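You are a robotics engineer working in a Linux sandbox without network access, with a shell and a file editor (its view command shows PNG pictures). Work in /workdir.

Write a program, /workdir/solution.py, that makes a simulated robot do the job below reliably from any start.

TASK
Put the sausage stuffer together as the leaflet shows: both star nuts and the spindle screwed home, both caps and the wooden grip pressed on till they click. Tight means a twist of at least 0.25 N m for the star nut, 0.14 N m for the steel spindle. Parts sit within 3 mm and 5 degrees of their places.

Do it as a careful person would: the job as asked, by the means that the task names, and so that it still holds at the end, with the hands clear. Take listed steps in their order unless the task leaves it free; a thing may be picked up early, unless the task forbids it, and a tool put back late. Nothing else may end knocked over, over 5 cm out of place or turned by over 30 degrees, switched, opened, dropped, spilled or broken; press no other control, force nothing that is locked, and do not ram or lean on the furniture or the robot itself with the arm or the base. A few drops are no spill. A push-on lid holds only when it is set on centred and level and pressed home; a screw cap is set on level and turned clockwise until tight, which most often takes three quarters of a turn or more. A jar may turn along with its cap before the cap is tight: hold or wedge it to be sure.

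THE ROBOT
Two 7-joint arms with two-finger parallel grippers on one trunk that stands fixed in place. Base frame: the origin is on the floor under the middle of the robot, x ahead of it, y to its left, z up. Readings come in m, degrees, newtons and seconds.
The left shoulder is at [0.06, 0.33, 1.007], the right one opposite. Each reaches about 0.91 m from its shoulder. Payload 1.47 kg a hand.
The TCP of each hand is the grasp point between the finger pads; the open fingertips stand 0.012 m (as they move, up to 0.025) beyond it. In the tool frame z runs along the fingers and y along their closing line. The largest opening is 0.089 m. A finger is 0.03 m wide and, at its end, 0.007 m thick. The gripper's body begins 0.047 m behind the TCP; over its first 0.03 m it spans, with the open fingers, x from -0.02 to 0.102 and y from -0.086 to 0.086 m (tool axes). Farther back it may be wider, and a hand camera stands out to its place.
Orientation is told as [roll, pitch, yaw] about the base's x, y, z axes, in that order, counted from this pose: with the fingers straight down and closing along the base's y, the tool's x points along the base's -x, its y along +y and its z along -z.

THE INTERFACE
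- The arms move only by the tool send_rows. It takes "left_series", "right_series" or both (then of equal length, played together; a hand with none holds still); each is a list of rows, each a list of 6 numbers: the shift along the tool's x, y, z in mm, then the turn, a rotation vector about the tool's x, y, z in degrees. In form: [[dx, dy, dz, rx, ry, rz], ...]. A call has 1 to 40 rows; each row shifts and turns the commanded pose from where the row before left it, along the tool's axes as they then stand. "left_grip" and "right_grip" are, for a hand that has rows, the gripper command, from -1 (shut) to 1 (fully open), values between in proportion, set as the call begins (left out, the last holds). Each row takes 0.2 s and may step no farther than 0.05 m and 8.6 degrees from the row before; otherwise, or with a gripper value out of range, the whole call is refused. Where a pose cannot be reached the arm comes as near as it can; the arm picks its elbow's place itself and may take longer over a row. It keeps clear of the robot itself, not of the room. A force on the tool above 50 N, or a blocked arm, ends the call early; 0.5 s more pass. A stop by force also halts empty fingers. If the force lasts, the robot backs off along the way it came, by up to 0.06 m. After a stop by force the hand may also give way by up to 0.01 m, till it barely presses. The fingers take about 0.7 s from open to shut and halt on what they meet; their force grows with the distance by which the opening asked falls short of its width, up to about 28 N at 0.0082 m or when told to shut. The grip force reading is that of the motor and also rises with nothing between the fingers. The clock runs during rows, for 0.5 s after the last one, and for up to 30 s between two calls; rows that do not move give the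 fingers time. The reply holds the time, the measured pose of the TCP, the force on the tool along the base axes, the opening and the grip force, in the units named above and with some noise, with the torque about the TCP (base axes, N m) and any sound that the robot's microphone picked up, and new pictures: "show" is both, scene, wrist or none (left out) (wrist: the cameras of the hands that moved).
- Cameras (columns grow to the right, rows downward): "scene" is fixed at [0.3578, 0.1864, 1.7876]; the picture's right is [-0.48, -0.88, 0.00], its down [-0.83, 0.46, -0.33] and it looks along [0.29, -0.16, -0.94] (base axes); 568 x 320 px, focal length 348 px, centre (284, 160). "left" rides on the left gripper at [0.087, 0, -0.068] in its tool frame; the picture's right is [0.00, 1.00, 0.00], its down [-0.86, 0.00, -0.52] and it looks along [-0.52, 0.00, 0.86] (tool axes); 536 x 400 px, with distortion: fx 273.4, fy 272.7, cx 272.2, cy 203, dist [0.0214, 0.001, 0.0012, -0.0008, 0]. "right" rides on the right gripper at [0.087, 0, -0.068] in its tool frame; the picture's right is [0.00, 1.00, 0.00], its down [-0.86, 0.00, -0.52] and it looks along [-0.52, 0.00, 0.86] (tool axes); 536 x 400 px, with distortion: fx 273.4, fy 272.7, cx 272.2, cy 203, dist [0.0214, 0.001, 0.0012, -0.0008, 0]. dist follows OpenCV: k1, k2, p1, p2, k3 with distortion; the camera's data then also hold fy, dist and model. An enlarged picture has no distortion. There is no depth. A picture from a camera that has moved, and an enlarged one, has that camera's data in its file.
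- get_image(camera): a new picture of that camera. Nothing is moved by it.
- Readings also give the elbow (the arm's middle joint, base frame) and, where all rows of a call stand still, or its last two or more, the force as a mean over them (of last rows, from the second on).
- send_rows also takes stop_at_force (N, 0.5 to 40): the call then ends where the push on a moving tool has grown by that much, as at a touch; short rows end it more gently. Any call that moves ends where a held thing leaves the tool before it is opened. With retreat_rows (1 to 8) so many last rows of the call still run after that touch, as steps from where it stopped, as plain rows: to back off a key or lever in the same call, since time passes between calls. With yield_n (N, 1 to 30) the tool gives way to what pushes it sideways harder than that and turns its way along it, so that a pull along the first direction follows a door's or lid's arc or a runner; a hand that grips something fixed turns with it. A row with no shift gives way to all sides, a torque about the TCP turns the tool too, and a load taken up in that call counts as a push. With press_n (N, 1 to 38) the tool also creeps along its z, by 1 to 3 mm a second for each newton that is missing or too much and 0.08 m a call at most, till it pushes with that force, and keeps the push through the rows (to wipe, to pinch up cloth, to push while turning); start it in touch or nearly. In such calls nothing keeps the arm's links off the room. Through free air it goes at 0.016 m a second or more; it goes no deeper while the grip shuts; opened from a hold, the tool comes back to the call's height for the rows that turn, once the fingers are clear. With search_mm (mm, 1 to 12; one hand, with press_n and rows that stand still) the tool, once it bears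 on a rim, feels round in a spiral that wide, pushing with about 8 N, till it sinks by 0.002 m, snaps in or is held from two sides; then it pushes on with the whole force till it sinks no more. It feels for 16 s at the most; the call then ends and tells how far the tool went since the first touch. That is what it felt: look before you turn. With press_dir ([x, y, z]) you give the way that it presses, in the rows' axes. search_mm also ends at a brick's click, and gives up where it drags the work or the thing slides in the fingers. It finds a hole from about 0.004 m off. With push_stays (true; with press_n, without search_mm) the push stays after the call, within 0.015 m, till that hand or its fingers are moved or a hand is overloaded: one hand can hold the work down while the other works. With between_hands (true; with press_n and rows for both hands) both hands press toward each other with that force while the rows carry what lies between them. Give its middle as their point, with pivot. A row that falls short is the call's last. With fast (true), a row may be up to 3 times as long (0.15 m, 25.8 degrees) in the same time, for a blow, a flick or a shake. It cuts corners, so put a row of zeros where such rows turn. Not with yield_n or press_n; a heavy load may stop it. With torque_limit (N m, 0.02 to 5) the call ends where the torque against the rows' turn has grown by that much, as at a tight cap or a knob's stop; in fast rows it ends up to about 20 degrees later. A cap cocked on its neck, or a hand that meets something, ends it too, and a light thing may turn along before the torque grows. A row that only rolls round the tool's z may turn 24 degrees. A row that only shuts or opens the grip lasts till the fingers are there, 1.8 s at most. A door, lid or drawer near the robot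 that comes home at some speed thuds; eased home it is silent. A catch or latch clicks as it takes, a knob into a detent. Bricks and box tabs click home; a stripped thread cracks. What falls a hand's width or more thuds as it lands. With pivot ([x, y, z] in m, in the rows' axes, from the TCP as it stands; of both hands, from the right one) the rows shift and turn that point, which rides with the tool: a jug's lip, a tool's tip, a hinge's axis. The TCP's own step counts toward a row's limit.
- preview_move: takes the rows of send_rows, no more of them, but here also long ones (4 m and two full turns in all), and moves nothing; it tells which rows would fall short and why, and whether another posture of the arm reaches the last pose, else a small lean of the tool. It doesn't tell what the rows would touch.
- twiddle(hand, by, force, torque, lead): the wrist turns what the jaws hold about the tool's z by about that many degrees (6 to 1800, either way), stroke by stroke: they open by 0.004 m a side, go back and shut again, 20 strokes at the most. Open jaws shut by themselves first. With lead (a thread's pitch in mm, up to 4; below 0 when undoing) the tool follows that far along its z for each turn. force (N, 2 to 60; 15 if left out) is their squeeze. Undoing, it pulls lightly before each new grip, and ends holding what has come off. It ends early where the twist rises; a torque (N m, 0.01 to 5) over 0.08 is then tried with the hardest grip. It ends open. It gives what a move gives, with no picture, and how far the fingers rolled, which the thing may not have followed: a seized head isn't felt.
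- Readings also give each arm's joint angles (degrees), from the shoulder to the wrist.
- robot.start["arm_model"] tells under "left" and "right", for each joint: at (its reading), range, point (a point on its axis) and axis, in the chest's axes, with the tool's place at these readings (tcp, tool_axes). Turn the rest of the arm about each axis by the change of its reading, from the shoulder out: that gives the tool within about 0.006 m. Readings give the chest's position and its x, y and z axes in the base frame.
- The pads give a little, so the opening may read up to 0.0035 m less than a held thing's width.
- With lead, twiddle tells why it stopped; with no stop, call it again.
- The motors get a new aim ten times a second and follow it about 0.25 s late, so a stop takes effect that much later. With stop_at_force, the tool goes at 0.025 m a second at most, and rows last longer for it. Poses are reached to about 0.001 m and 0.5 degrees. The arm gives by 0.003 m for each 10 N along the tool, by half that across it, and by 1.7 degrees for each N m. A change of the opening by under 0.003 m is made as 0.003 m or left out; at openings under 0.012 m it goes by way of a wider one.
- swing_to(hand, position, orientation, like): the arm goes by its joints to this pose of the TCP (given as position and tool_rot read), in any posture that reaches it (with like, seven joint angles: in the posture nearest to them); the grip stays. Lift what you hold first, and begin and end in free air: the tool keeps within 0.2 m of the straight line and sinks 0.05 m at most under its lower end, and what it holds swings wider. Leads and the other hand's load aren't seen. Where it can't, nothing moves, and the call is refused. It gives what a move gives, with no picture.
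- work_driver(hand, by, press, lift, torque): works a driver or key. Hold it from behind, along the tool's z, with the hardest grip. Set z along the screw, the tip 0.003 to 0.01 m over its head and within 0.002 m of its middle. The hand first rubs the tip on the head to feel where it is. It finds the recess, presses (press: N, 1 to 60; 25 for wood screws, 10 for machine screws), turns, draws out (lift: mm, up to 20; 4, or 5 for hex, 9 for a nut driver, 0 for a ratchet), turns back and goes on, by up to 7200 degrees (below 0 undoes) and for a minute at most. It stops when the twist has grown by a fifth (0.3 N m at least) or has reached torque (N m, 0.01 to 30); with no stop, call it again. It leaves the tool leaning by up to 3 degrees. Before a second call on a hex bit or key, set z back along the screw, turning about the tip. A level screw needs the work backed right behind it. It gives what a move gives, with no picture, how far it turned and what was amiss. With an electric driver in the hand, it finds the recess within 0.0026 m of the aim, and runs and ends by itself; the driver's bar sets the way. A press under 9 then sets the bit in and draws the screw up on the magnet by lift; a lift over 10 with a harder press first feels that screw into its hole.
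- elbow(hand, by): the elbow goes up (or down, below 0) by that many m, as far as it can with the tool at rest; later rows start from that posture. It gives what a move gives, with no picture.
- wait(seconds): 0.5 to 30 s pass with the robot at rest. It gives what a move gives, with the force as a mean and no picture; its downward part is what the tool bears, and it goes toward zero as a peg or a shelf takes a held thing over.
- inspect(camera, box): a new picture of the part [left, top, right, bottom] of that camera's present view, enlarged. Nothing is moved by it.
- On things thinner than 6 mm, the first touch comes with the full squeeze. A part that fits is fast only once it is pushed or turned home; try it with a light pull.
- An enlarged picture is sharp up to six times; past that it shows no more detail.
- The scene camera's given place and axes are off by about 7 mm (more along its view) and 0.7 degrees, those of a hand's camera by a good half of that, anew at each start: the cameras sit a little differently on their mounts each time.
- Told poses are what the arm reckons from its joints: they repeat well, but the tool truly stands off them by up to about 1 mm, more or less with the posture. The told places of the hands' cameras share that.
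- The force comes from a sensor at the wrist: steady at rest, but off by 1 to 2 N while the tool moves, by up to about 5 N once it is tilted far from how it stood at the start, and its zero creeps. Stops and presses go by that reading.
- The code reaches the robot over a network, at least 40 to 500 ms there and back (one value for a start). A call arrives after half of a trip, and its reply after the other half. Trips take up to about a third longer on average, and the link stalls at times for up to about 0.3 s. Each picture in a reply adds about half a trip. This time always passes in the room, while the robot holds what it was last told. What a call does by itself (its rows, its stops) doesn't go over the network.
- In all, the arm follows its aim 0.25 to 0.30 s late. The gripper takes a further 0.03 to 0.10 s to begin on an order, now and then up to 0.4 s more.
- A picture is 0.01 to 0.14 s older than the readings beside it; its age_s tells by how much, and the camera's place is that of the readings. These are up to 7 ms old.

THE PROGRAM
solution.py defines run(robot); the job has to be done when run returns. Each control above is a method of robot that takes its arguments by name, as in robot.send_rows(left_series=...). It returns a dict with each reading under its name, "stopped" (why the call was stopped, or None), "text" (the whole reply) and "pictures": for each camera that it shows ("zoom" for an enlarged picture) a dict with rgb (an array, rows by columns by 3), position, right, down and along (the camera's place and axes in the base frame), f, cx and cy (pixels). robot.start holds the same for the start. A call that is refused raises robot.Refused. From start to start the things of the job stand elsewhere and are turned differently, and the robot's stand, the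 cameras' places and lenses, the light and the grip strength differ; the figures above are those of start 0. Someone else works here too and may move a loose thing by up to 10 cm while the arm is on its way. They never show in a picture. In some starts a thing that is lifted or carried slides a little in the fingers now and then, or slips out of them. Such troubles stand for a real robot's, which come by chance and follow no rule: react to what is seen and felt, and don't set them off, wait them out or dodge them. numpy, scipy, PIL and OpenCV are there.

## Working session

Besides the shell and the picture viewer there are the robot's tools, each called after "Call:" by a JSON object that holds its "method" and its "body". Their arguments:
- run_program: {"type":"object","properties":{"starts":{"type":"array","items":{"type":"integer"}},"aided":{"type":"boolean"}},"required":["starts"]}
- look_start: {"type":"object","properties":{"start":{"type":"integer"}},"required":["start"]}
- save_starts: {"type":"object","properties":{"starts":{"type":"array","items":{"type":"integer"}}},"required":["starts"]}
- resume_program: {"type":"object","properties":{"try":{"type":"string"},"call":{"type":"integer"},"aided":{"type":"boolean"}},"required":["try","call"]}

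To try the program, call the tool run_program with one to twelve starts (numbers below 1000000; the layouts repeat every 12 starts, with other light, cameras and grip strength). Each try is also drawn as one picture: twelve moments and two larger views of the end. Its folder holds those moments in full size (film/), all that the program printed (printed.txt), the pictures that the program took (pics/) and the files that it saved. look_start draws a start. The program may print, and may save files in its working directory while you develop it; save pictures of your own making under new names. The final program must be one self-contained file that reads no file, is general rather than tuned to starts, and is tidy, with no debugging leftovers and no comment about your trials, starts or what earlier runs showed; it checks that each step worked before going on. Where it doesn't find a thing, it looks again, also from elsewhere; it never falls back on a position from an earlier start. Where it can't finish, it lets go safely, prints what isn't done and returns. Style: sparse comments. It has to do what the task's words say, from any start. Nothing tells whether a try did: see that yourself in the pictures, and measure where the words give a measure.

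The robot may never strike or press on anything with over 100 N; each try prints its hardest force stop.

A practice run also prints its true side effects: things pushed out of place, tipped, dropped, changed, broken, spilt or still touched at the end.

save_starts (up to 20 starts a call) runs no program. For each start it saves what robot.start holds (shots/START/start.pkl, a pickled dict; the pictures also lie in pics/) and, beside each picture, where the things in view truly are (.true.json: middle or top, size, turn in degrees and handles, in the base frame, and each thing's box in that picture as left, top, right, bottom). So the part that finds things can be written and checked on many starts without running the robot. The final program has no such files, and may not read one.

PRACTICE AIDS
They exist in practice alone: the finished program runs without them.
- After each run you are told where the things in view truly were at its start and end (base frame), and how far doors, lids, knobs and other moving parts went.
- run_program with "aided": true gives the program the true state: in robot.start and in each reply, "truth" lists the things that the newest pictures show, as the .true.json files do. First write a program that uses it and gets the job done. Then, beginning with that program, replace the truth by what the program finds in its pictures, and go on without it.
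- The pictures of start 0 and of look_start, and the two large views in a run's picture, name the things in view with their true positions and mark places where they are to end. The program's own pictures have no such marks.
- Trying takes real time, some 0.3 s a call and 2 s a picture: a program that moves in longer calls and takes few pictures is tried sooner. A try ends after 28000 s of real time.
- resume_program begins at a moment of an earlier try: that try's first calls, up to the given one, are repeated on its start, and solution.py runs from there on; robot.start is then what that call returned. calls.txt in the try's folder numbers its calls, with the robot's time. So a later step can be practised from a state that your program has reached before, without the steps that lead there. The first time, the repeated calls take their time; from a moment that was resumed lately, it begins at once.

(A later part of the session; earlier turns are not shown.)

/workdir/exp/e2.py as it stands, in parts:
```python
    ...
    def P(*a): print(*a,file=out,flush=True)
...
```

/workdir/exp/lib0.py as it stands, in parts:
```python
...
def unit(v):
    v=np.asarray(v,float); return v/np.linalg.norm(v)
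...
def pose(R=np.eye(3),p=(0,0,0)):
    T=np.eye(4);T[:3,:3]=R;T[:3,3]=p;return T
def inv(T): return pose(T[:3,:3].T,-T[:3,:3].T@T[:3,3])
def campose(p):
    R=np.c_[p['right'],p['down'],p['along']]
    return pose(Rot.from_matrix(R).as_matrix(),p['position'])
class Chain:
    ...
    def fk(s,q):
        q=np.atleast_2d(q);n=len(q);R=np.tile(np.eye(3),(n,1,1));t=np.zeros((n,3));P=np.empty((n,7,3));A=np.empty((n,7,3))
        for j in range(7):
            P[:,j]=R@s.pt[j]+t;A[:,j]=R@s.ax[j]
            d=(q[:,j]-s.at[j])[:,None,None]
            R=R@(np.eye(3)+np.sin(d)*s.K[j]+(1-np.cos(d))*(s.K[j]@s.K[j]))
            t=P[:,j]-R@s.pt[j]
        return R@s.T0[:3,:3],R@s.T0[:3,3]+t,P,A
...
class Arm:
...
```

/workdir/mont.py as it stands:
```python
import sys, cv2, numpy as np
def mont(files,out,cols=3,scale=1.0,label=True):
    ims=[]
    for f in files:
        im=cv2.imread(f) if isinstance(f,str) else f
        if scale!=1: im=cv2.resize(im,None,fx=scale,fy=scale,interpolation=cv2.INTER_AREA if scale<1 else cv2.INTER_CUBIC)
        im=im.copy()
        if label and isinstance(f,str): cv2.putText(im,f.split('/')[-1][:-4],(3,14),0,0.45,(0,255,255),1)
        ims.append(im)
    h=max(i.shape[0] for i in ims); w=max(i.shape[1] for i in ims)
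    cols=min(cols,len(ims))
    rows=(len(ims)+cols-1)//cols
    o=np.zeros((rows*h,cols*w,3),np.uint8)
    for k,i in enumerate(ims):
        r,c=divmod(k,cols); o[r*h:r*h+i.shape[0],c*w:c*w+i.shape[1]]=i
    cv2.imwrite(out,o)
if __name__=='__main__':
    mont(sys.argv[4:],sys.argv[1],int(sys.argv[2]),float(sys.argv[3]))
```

```bash
cd /workdir; d=$(ls -d runs/* | tail -1); cat $d/out.txt; ls -la $d; df -h . | tail -1
```

```text
zero (array([ 0.1,  0.1, -0.2]), array([0. , 0. , 0.1]))
zero (array([ 0.1,  0. , -0.2]), array([0. , 0. , 0.1]))
zero (array([ 0.1,  0. , -0.2]), array([0. , 0. , 0.1]))
zero (array([ 0.1,  0. , -0.2]), array([0. , 0. , 0.1]))
wait (array([ 0.1,  0. , -0.2]), array([0. , 0. , 0.1]))
wait (array([ 0.1,  0. , -0.2]), array([0. , 0. , 0.1]))
back (array([ 0.3,  0. , -0.3]), array([ 0. , -0.1,  0.1]))
  wait (array([ 0.4,  0. , -0.3]), array([0. , 0. , 0.1]))
back (array([ 0.1, -0.3, -0.3]), array([0. , 0. , 0.1]))
  wait (array([ 0.2, -0.3, -0.1]), array([0. , 0. , 0.1]))
back (array([-0.2, -0.1, -0.6]), array([0. , 0. , 0.1]))
  wait (array([-0.1,  0. , -0.5]), array([0. , 0. , 0.1]))
back (array([-0.2,  0.5, -0.1]), array([-0.1, -0.1,  0.1]))
  wait (array([0. , 0.1, 0. ]), array([0. , 0. , 0.1]))
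0.2 (array([0. , 0.1, 0. ]), array([0. , 0. , 0.1]))
0.2 (array([0. , 0.1, 0. ]), array([0. , 0. , 0.1]))
0.2 (array([0. , 0.1, 0. ]), array([0. , 0. , 0.1]))
0.2 (array([0. , 0.1, 0. ]), array([0. , 0. , 0.1]))
0.2 (array([ 0.6, -0.6,  0.1]), array([0. , 0. , 0.1]))
0.2 (array([1.4, 0.4, 0. ]), array([0. , 0. , 0.1]))
L 0 0 0 (array([-0.61,  0.7 , -0.27]), array([-0.17,  0.13, -0.1 ])) [  6.1  -2.6 -17.1 135.8  17.8  17.1 -27. ] [0.5805 0.4307 0.9468]
L 0 0 90 (array([ 0.1 , -0.19,  0.13]), array([ 0.13, -0.09,  0.25])) [ -11.2   33.2  -19.8   78.3   37.4   88.1 -126.6] [0.6201 0.4687 0.9472]
L 0 10 -90 (array([ 0.42, -0.61,  0.32]), array([ 0.11, -0.13, -0.07])) [ 12.8   8.6  -8.6 115.9 -38.5  54.9 119.6] [0.5862 0.3905 0.9444]
L 0 30 0 (array([-0.29,  0.2 ,  0.18]), array([-0.43,  0.03,  0.01])) [  52.5  -40.   -80.1  150.7 -175.4   15.   130.7] [0.4875 0.4302 0.9014]
L 50 40 0 (array([-0.33,  0.86, -1.17]), array([ 0.3 ,  0.25, -0.06])) [ 54.4  12.1 -26.9 141.5 -88.8  63.1 150.3] [0.5191 0.311  0.8748]
unreach L -60 45 0
unreach L 0 60 0
unreach L -100 50 0
unreach L 0 80 0
B -20 10 0 (array([-0.66,  0.02,  0.73]), array([ 0.08, -0.21,  0.13])) [ 69.9  -3.  -48.6 132.9 -19.5   8.2  18.8] [0.5853 0.1106 0.9976]
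B -20 45 0 (array([ 0.62, -0.02, -0.47]), array([-0.14, -0.02, -0.19])) [  0.   29.1  27.6 161.9   7.1 -85.6 -12.1] [0.4829 0.1483 0.9126]
B -70 35 0 (array([ 0.64, -0.12,  0.2 ]), array([-0.2 ,  0.06,  0.13])) [ -25.6   44.    11.7   91.  -112.   -66.2   50.8] [0.6042 0.2362 0.9439]
leaf -15 50 0 (array([-0.64, -0.89, -0.27]), array([ 0.16, -0.12, -0.11])) [ -4.1  44.9  15.  105.2  -8.7 -49.2  -6.3] [0.7872 0.2006 0.9659]
R 0 0 0 (array([ 0.09, -0.6 , -0.27]), array([ 0.  ,  0.03, -0.3 ])) [-130.8    1.9  143.8  134.3  -25.5   18.5   35.2] [ 0.5812 -0.2106  0.9468]
R 0 0 90 (array([-0.5 , -0.19,  0.23]), array([-0.17, -0.17,  0.1 ])) [-130.5  -37.5  146.8   76.9   -9.9   81.8  112.5] [ 0.6195 -0.1713  0.9473]
R 0 10 -90 (array([ 0.22,  0.09, -0.18]), array([0.18, 0.14, 0.08])) [-142.   -11.5  137.   115.2   48.    59.3 -123.4] [ 0.586  -0.2488  0.9439]
unreach R 0 30 0
R 60 45 0 (array([ 0.12, -0.1 , -0.25]), array([ 0.23, -0.13, -0.1 ])) [-159.5  -38.8  123.6  129.6   99.1  105.5 -152. ] [ 0.5367 -0.3546  0.8616]
unreach R -40 40 0
unreach R 0 60 0
unreach R 0 80 0
total 60844
drwxr-xr-x 4 agent agent     4096 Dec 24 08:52 .
drwxr-xr-x 6 agent agent     4096 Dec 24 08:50 ..
-rw-r--r-- 1 agent agent     2448 Jan  1  1970 calls.txt
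drwxr-xr-x 2 agent agent     4096 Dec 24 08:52 film
-rw-r--r-- 1 agent agent  1622912 Jan  1  1970 film.png
-rw-r--r-- 1 agent agent 60633127 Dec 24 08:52 log.pkl
-rw-r--r-- 1 agent agent     3127 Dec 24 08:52 out.txt
drwxr-xr-x 2 agent agent    12288 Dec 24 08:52 pics
-rw-r--r-- 1 agent agent        0 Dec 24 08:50 printed.txt
-rw-r--r-- 1 agent agent     7473 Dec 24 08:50 solution.py
/dev/vda        252G  1.5G   80G   2% /
```

```bash
cd /workdir; cat > sh.py <<'E'
import sys,pickle,cv2,re,numpy as np
from mont import mont
log=pickle.load(open(sys.argv[1],'rb'))
ims=[]
for i,e in enumerate(log):
    if re.match(sys.argv[2],e['tag']):
        im=e['pic']['rgb'][:,:,::-1].copy();cv2.putText(im,f"{i} {e['tag']}",(3,14),0,.5,(0,255,255),1);ims.append(im)
mont(ims,'v/a.png',int(sys.argv[3]) if len(sys.argv)>3 else 3,float(sys.argv[4]) if len(sys.argv)>4 else 1)
E
python3 sh.py runs/006_start4/log.pkl 'leaf$'; cp v/a.png v/b.png; python3 sh.py runs/006_start4/log.pkl '(can|outlet|noz)_(0_0_0|0_30|50_40)'; cp v/a.png v/c.png;  python3 sh.py runs/006_start4/log.pkl '(pis|wheel)_(0_0_0|0_30|50_40)|ring'
```

```text
(no output)
```

View /workdir/v/b.png

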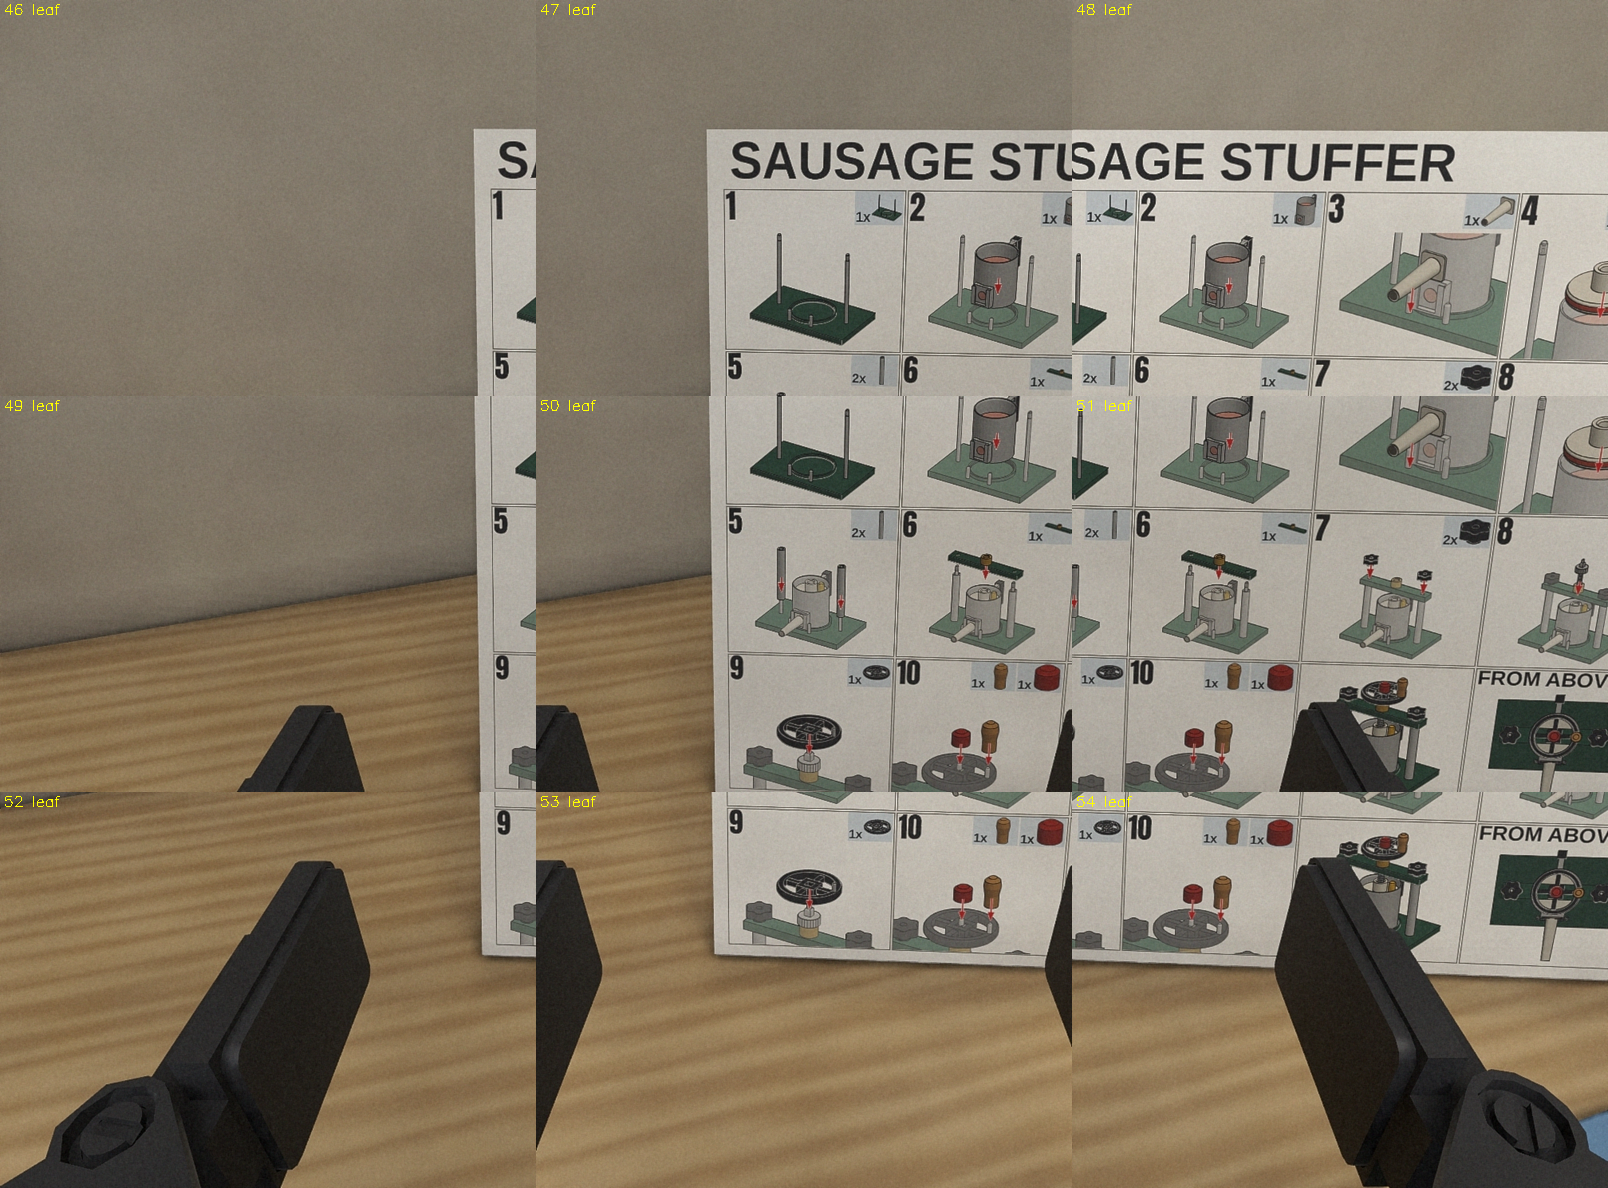

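View /workdir/v/c.png

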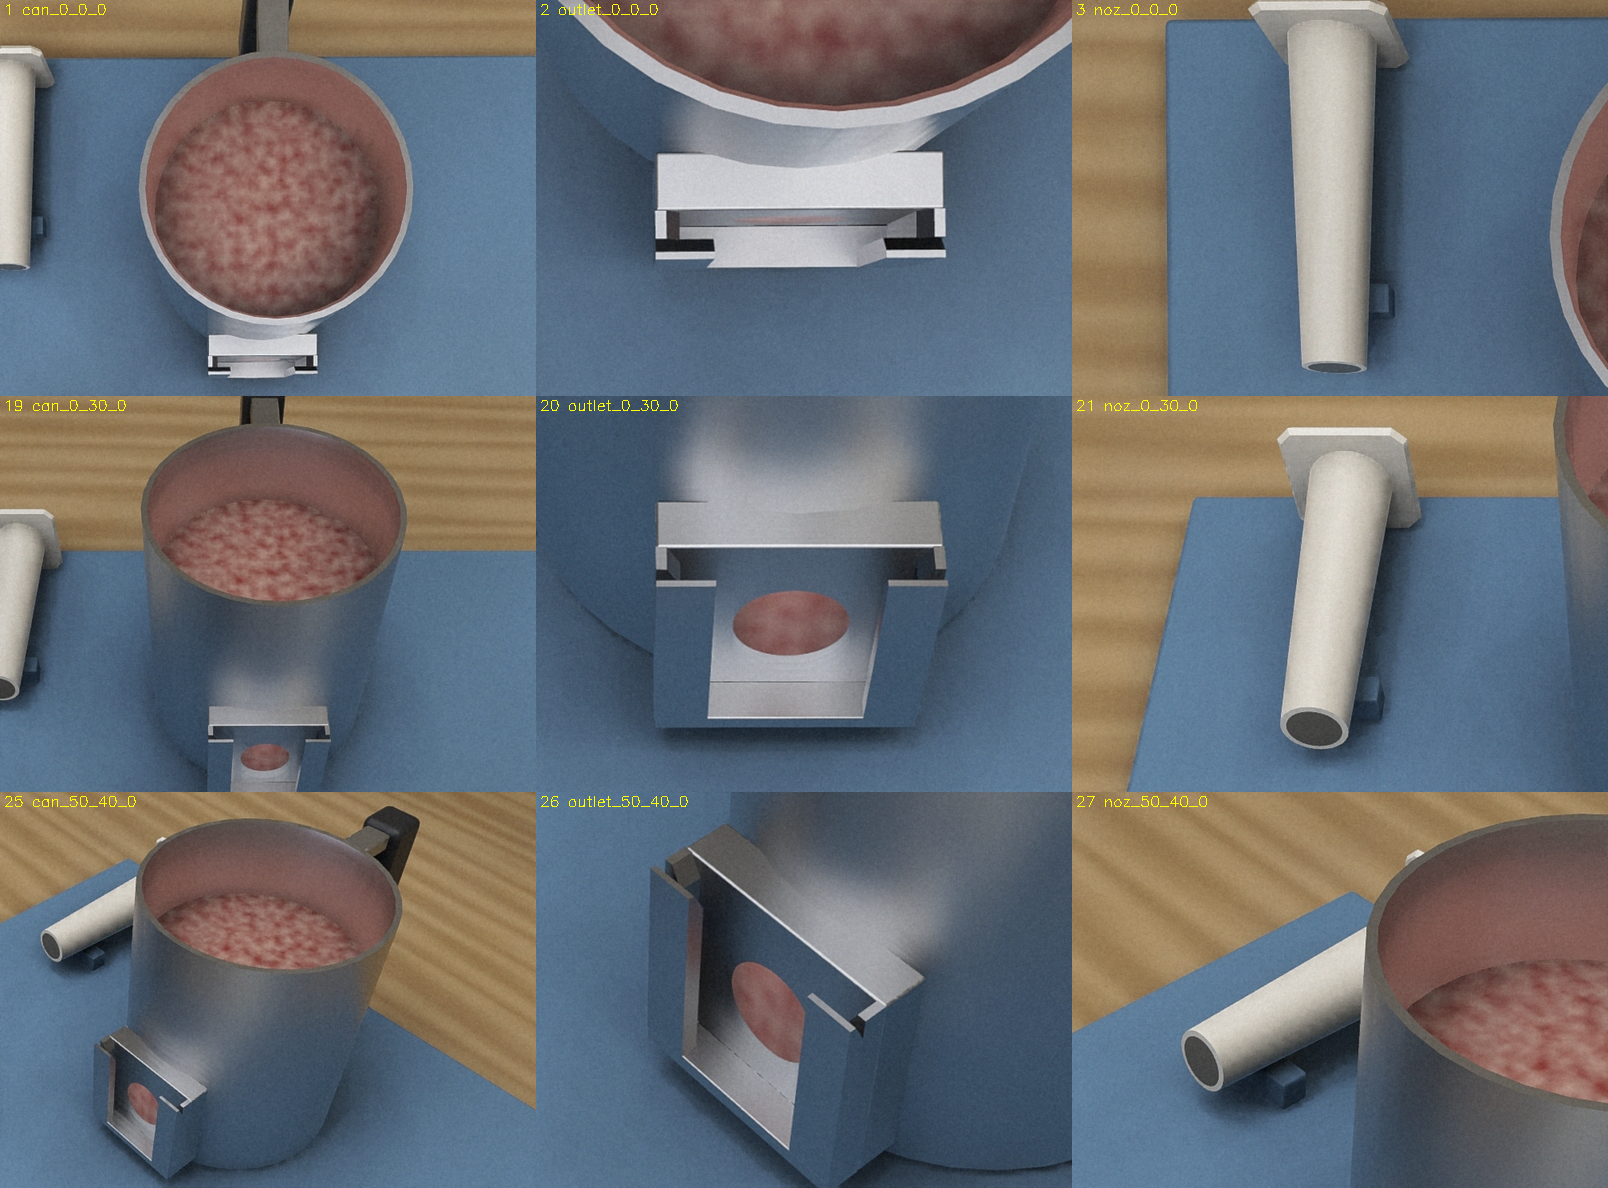

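View /workdir/v/a.png

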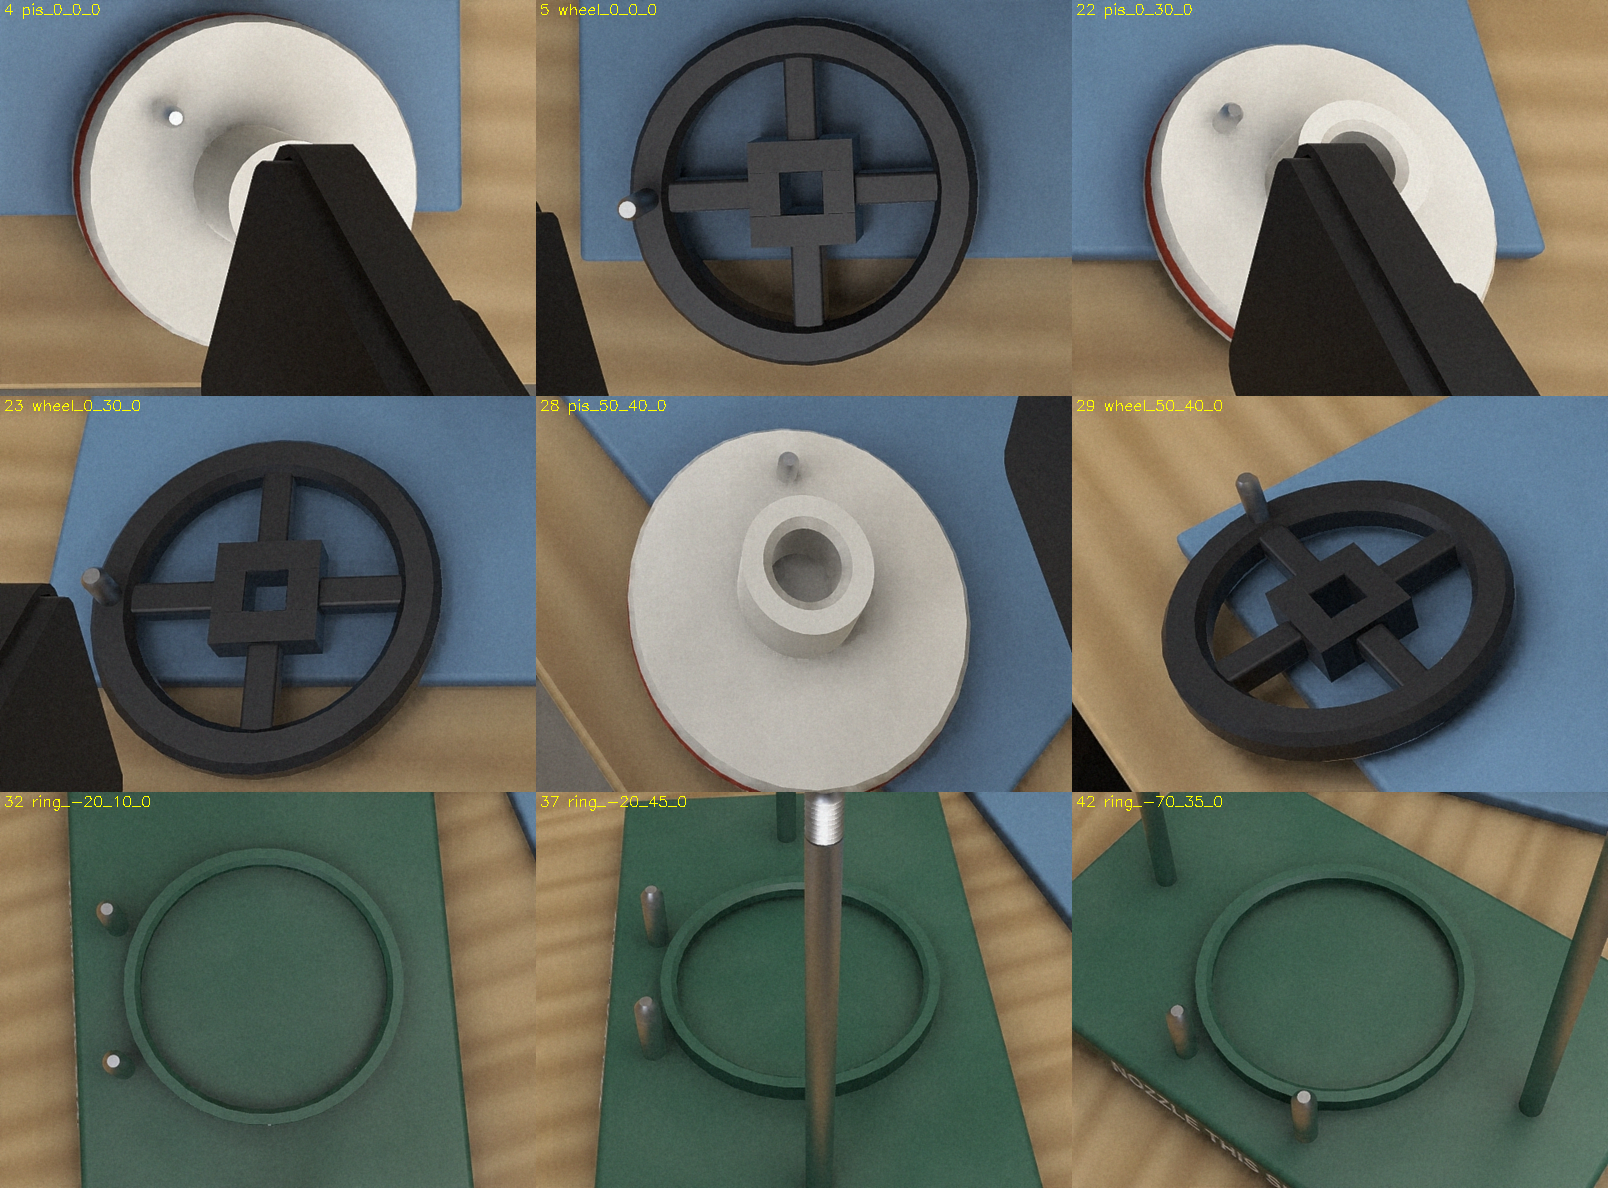

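```bash
cd /workdir; python3 sh.py runs/006_start4/log.pkl '(bar|bush|nut|vent|spindle|red|grip|tube|sock)_60_45|rodtop_-20_45|spindle_0_0_90|grip_0_0_90' 4 0.8
```

```text
(no output)
```

View /workdir/v/a.png

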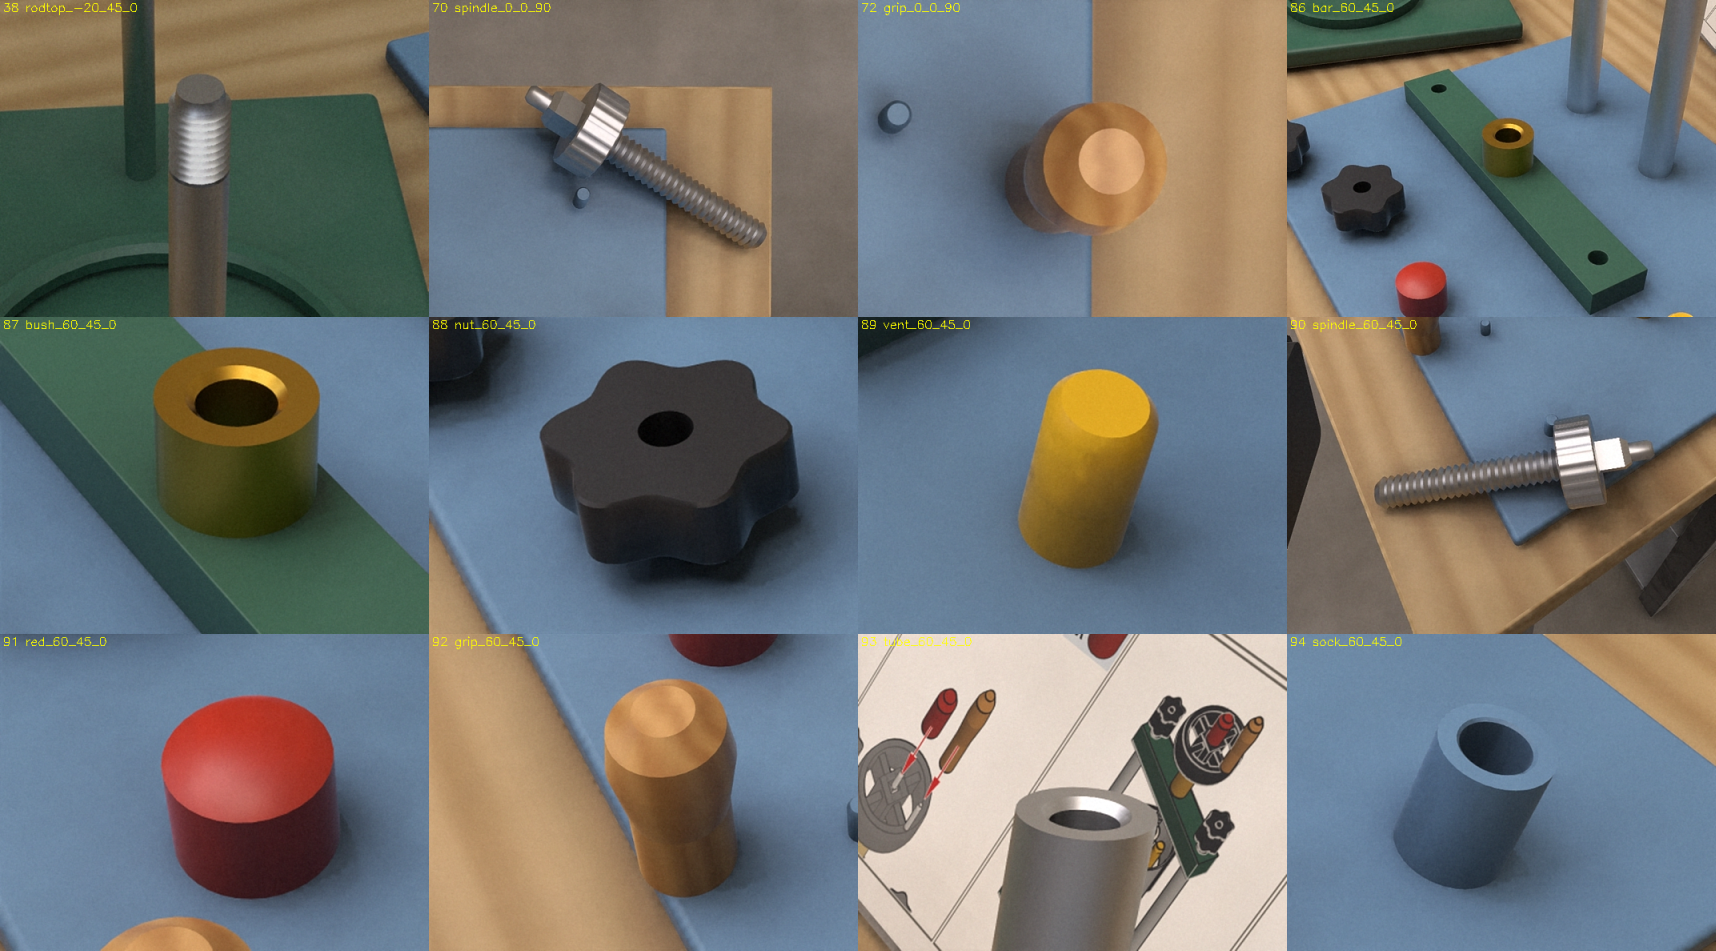

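```bash
cd /workdir; cat > exp/cal1.py <<'E'
import sys; sys.path.insert(0,'exp')
from lib0 import *
from scipy.optimize import least_squares
def K(p): return np.array([[p['f'],0,p['cx']],[0,p.get('fy',p['f']),p['cy']],[0,0,1]])
def norm(p,uv): return cv2.undistortPoints(np.asarray(uv,float).reshape(-1,1,2),K(p),np.array(p.get('dist',np.zeros(5)),float)).reshape(-1,2)
def calib(log,arm,intr=False,pat='full'):
    V=[e for e in log if e['arm']==arm and e['tag'].startswith(pat)]
    sift=cv2.SIFT_create(contrastThreshold=0.02)
    F=[]
    for e in V:
        g=cv2.cvtColor(e['pic']['rgb'],cv2.COLOR_RGB2GRAY)
        k,d=sift.detectAndCompute(g,None);F.append((np.array([x.pt for x in k])-0.25,d))
    M=[]
    for i in range(len(V)):
        for j in range(i):
            m=[a for a,b in cv2.BFMatcher().knnMatch(F[i][1],F[j][1],2) if a.distance<.7*b.distance]
            if len(m)>8: M.append((campose(V[i]['pic']),campose(V[j]['pic']),norm(V[i]['pic'],F[i][0][[a.queryIdx for a in m]]),norm(V[j]['pic'],F[j][0][[a.trainIdx for a in m]])))
    def res(x):
        D=pose(Rot.from_rotvec(x[:3]).as_matrix(),x[3:6]);r=[]
        for A,B,a,b in M:
            A=A@D;B=B@D;s=1+(x[6] if intr else 0)
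            ra=np.c_[a*s,np.ones(len(a))]@A[:3,:3].T;rb=np.c_[b*s,np.ones(len(b))]@B[:3,:3].T
            t=unit(A[:3,3]-B[:3,3]);n=np.cross(t,ra);n/=np.linalg.norm(n,axis=1)[:,None]
            r.append((n*rb).sum(1)*273)
        return np.concatenate(r)
    x=np.zeros(7)
    for fs in (3,1,.3): x=least_squares(res,x,loss='cauchy',f_scale=fs).x
    r=res(x);print(arm,len(r),(abs(r)<.5).sum(),np.median(abs(r)),np.degrees(x[:3]),x[3:6]*1000,x[6])
    return pose(Rot.from_rotvec(x[:3]).as_matrix(),x[3:6])
if __name__=='__main__':
    log=pickle.load(open('runs/006_start4/log.pkl','rb'))
    for e in log:
        if e['tag'].startswith('full'):
            m=inv(e['T'])@campose(e['pic']);print(e['arm'],m[:3,3]*1000,Rot.from_matrix(m[:3,:3]).as_euler('zyx',degrees=True))
    for a in ('left','right'): calib(log,a);calib(log,a,True)
E
python3 exp/cal1.py; python3 - <<'E'
import sys; sys.path.insert(0,'/workdir/exp')
from lib0 import *
for s in range(6):
    d=pickle.load(open(f'/workdir/shots/{s}/start.pkl','rb'))
    class R: start=d
    for n in ('left','right'):
        a=Arm(R,n);m=inv(a.T)@campose(d['pictures'][n]);print(s,n,m[:3,3]*1000,Rot.from_matrix(m[:3,:3]).as_euler('zyx',degrees=True))
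for n in ('left','right'):
    a=Arm(R,n);Rm,p,P,A=a.chain.fk(np.zeros(7));print(Rm,p,'\n',np.c_[P[0],A[0]])
E
```

```text
left [ 86.8724  -0.5644 -67.5007] [ 90.0862 -31.1777   0.0396]
left [ 85.793   -0.2843 -68.0299] [ 90.0501 -31.1432  -0.0796]
left [ 87.0298  -0.1991 -67.3682] [ 90.0972 -31.127   -0.0353]
left [ 86.5029  -0.7807 -67.6205] [ 90.0514 -31.2205  -0.0209]
left [ 86.7293  -0.5013 -67.0227] [ 90.0248 -31.193    0.0311]
left [ 86.6248  -0.8911 -67.5201] [ 90.0096 -31.1672  -0.0544]
left [ 86.219   -0.9392 -67.7991] [ 89.9976 -31.1595  -0.1168]
left [ 86.3489  -0.3745 -68.2545] [ 89.988  -31.1753   0.0036]
left [ 86.349   -0.702  -67.7676] [ 89.9873 -31.1832  -0.05  ]
right [ 85.3805  -0.4958 -69.1351] [ 90.     -31.1572  -0.0403]
right [ 86.6334   1.7606 -68.579 ] [ 89.9892 -31.0909  -0.066 ]
right [ 87.7043  -1.5118 -68.1353] [ 90.1094 -31.206    0.0033]
right [ 87.0705  -1.9106 -68.3455] [ 90.0321 -31.1352  -0.0376]
left 2139 590 17.986129199689394 [0.202  0.2351 0.3449] [ 0.7695  2.3678 -4.3177] 0.0
left 2139 600 18.53731313768256 [0.1673 0.2363 0.342 ] [ 0.7701  2.1799 -2.9347] 0.003616953020573056
right 418 121 2.9155218175852764 [-0.3329  0.2182 -0.1234] [  -6.9518   -3.8686 -202.2777] 0.0
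right 418 418 3.056038779890302e-05 [ 1.8315 -0.2319 83.4269] [  -3173.5915    4618.0471 -189875.0595] -1.000000123602576
0 left [ 86.1819   0.     -67.7505] [ 89.9734 -31.0976  -0.0724]
0 right [ 86.0808   1.     -68.3503] [ 90.0198 -31.077   -0.0067]
1 left [ 86.9184   0.4    -67.7484] [ 89.9871 -31.1483   0.0209]
1 right [ 87.4  -1.2 -68.5] [ 90.0634 -31.1229   0.0957]
2 left [ 85.9997  -0.2501 -67.6   ] [ 89.9059 -31.1308  -0.0022]
2 right [ 85.4815   1.3    -67.9493] [ 89.9649 -31.0357   0.0061]
3 left [ 86.4817   0.6    -67.851 ] [ 90.03   -31.0799  -0.0169]
3 right [ 88.0812  -0.481  -68.1548] [ 89.927  -31.1261   0.0241]
4 left [ 86.2   0.7 -67.7] [ 90.0934 -31.1386   0.0816]
4 right [ 88.2209   0.8655 -68.3447] [ 90.0538 -31.1354   0.0569]
5 left [ 86.2988   0.7506 -67.9   ] [ 90.0489 -31.1593   0.0264]
5 right [ 87.6984   0.6061 -68.5   ] [ 90.07   -31.1643  -0.0105]
[[[-1.     -0.     -0.0001]
  [ 0.     -1.      0.0001]
  [-0.0001  0.0001  1.    ]]] [[-0.0409  0.3302  1.8893]] 
 [[ 0.0601  0.3302  1.007   0.      0.     -1.    ]
 [ 0.0601  0.3302  1.007   0.0001  1.      0.    ]
 [ 0.0601  0.3302  1.3     0.     -0.     -1.    ]
 [ 0.1126  0.3302  1.3     0.      1.     -0.    ]
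 [ 0.0351  0.3302  1.6425  0.0001 -0.     -1.    ]
 [ 0.0351  0.3302  1.6425  0.0001  1.     -0.    ]
 [-0.0409  0.3302  1.7395  0.0001 -0.0001 -1.    ]]
[[[-1.     -0.0001 -0.    ]
  [ 0.0001 -1.     -0.0001]
  [-0.     -0.0001  1.    ]]] [[-0.041  -0.3298  1.8895]] 
 [[ 0.0601 -0.3298  1.007   0.      0.      1.    ]
 [ 0.0601 -0.3298  1.007  -0.      1.      0.    ]
 [ 0.0601 -0.3298  1.3    -0.0001  0.      1.    ]
 [ 0.1126 -0.3298  1.3001  0.      1.      0.0001]
 [ 0.0351 -0.3298  1.6426 -0.     -0.      1.    ]
 [ 0.0351 -0.3298  1.6426  0.0001  1.      0.0001]
 [-0.041  -0.3298  1.7397 -0.     -0.0001  1.    ]]
```

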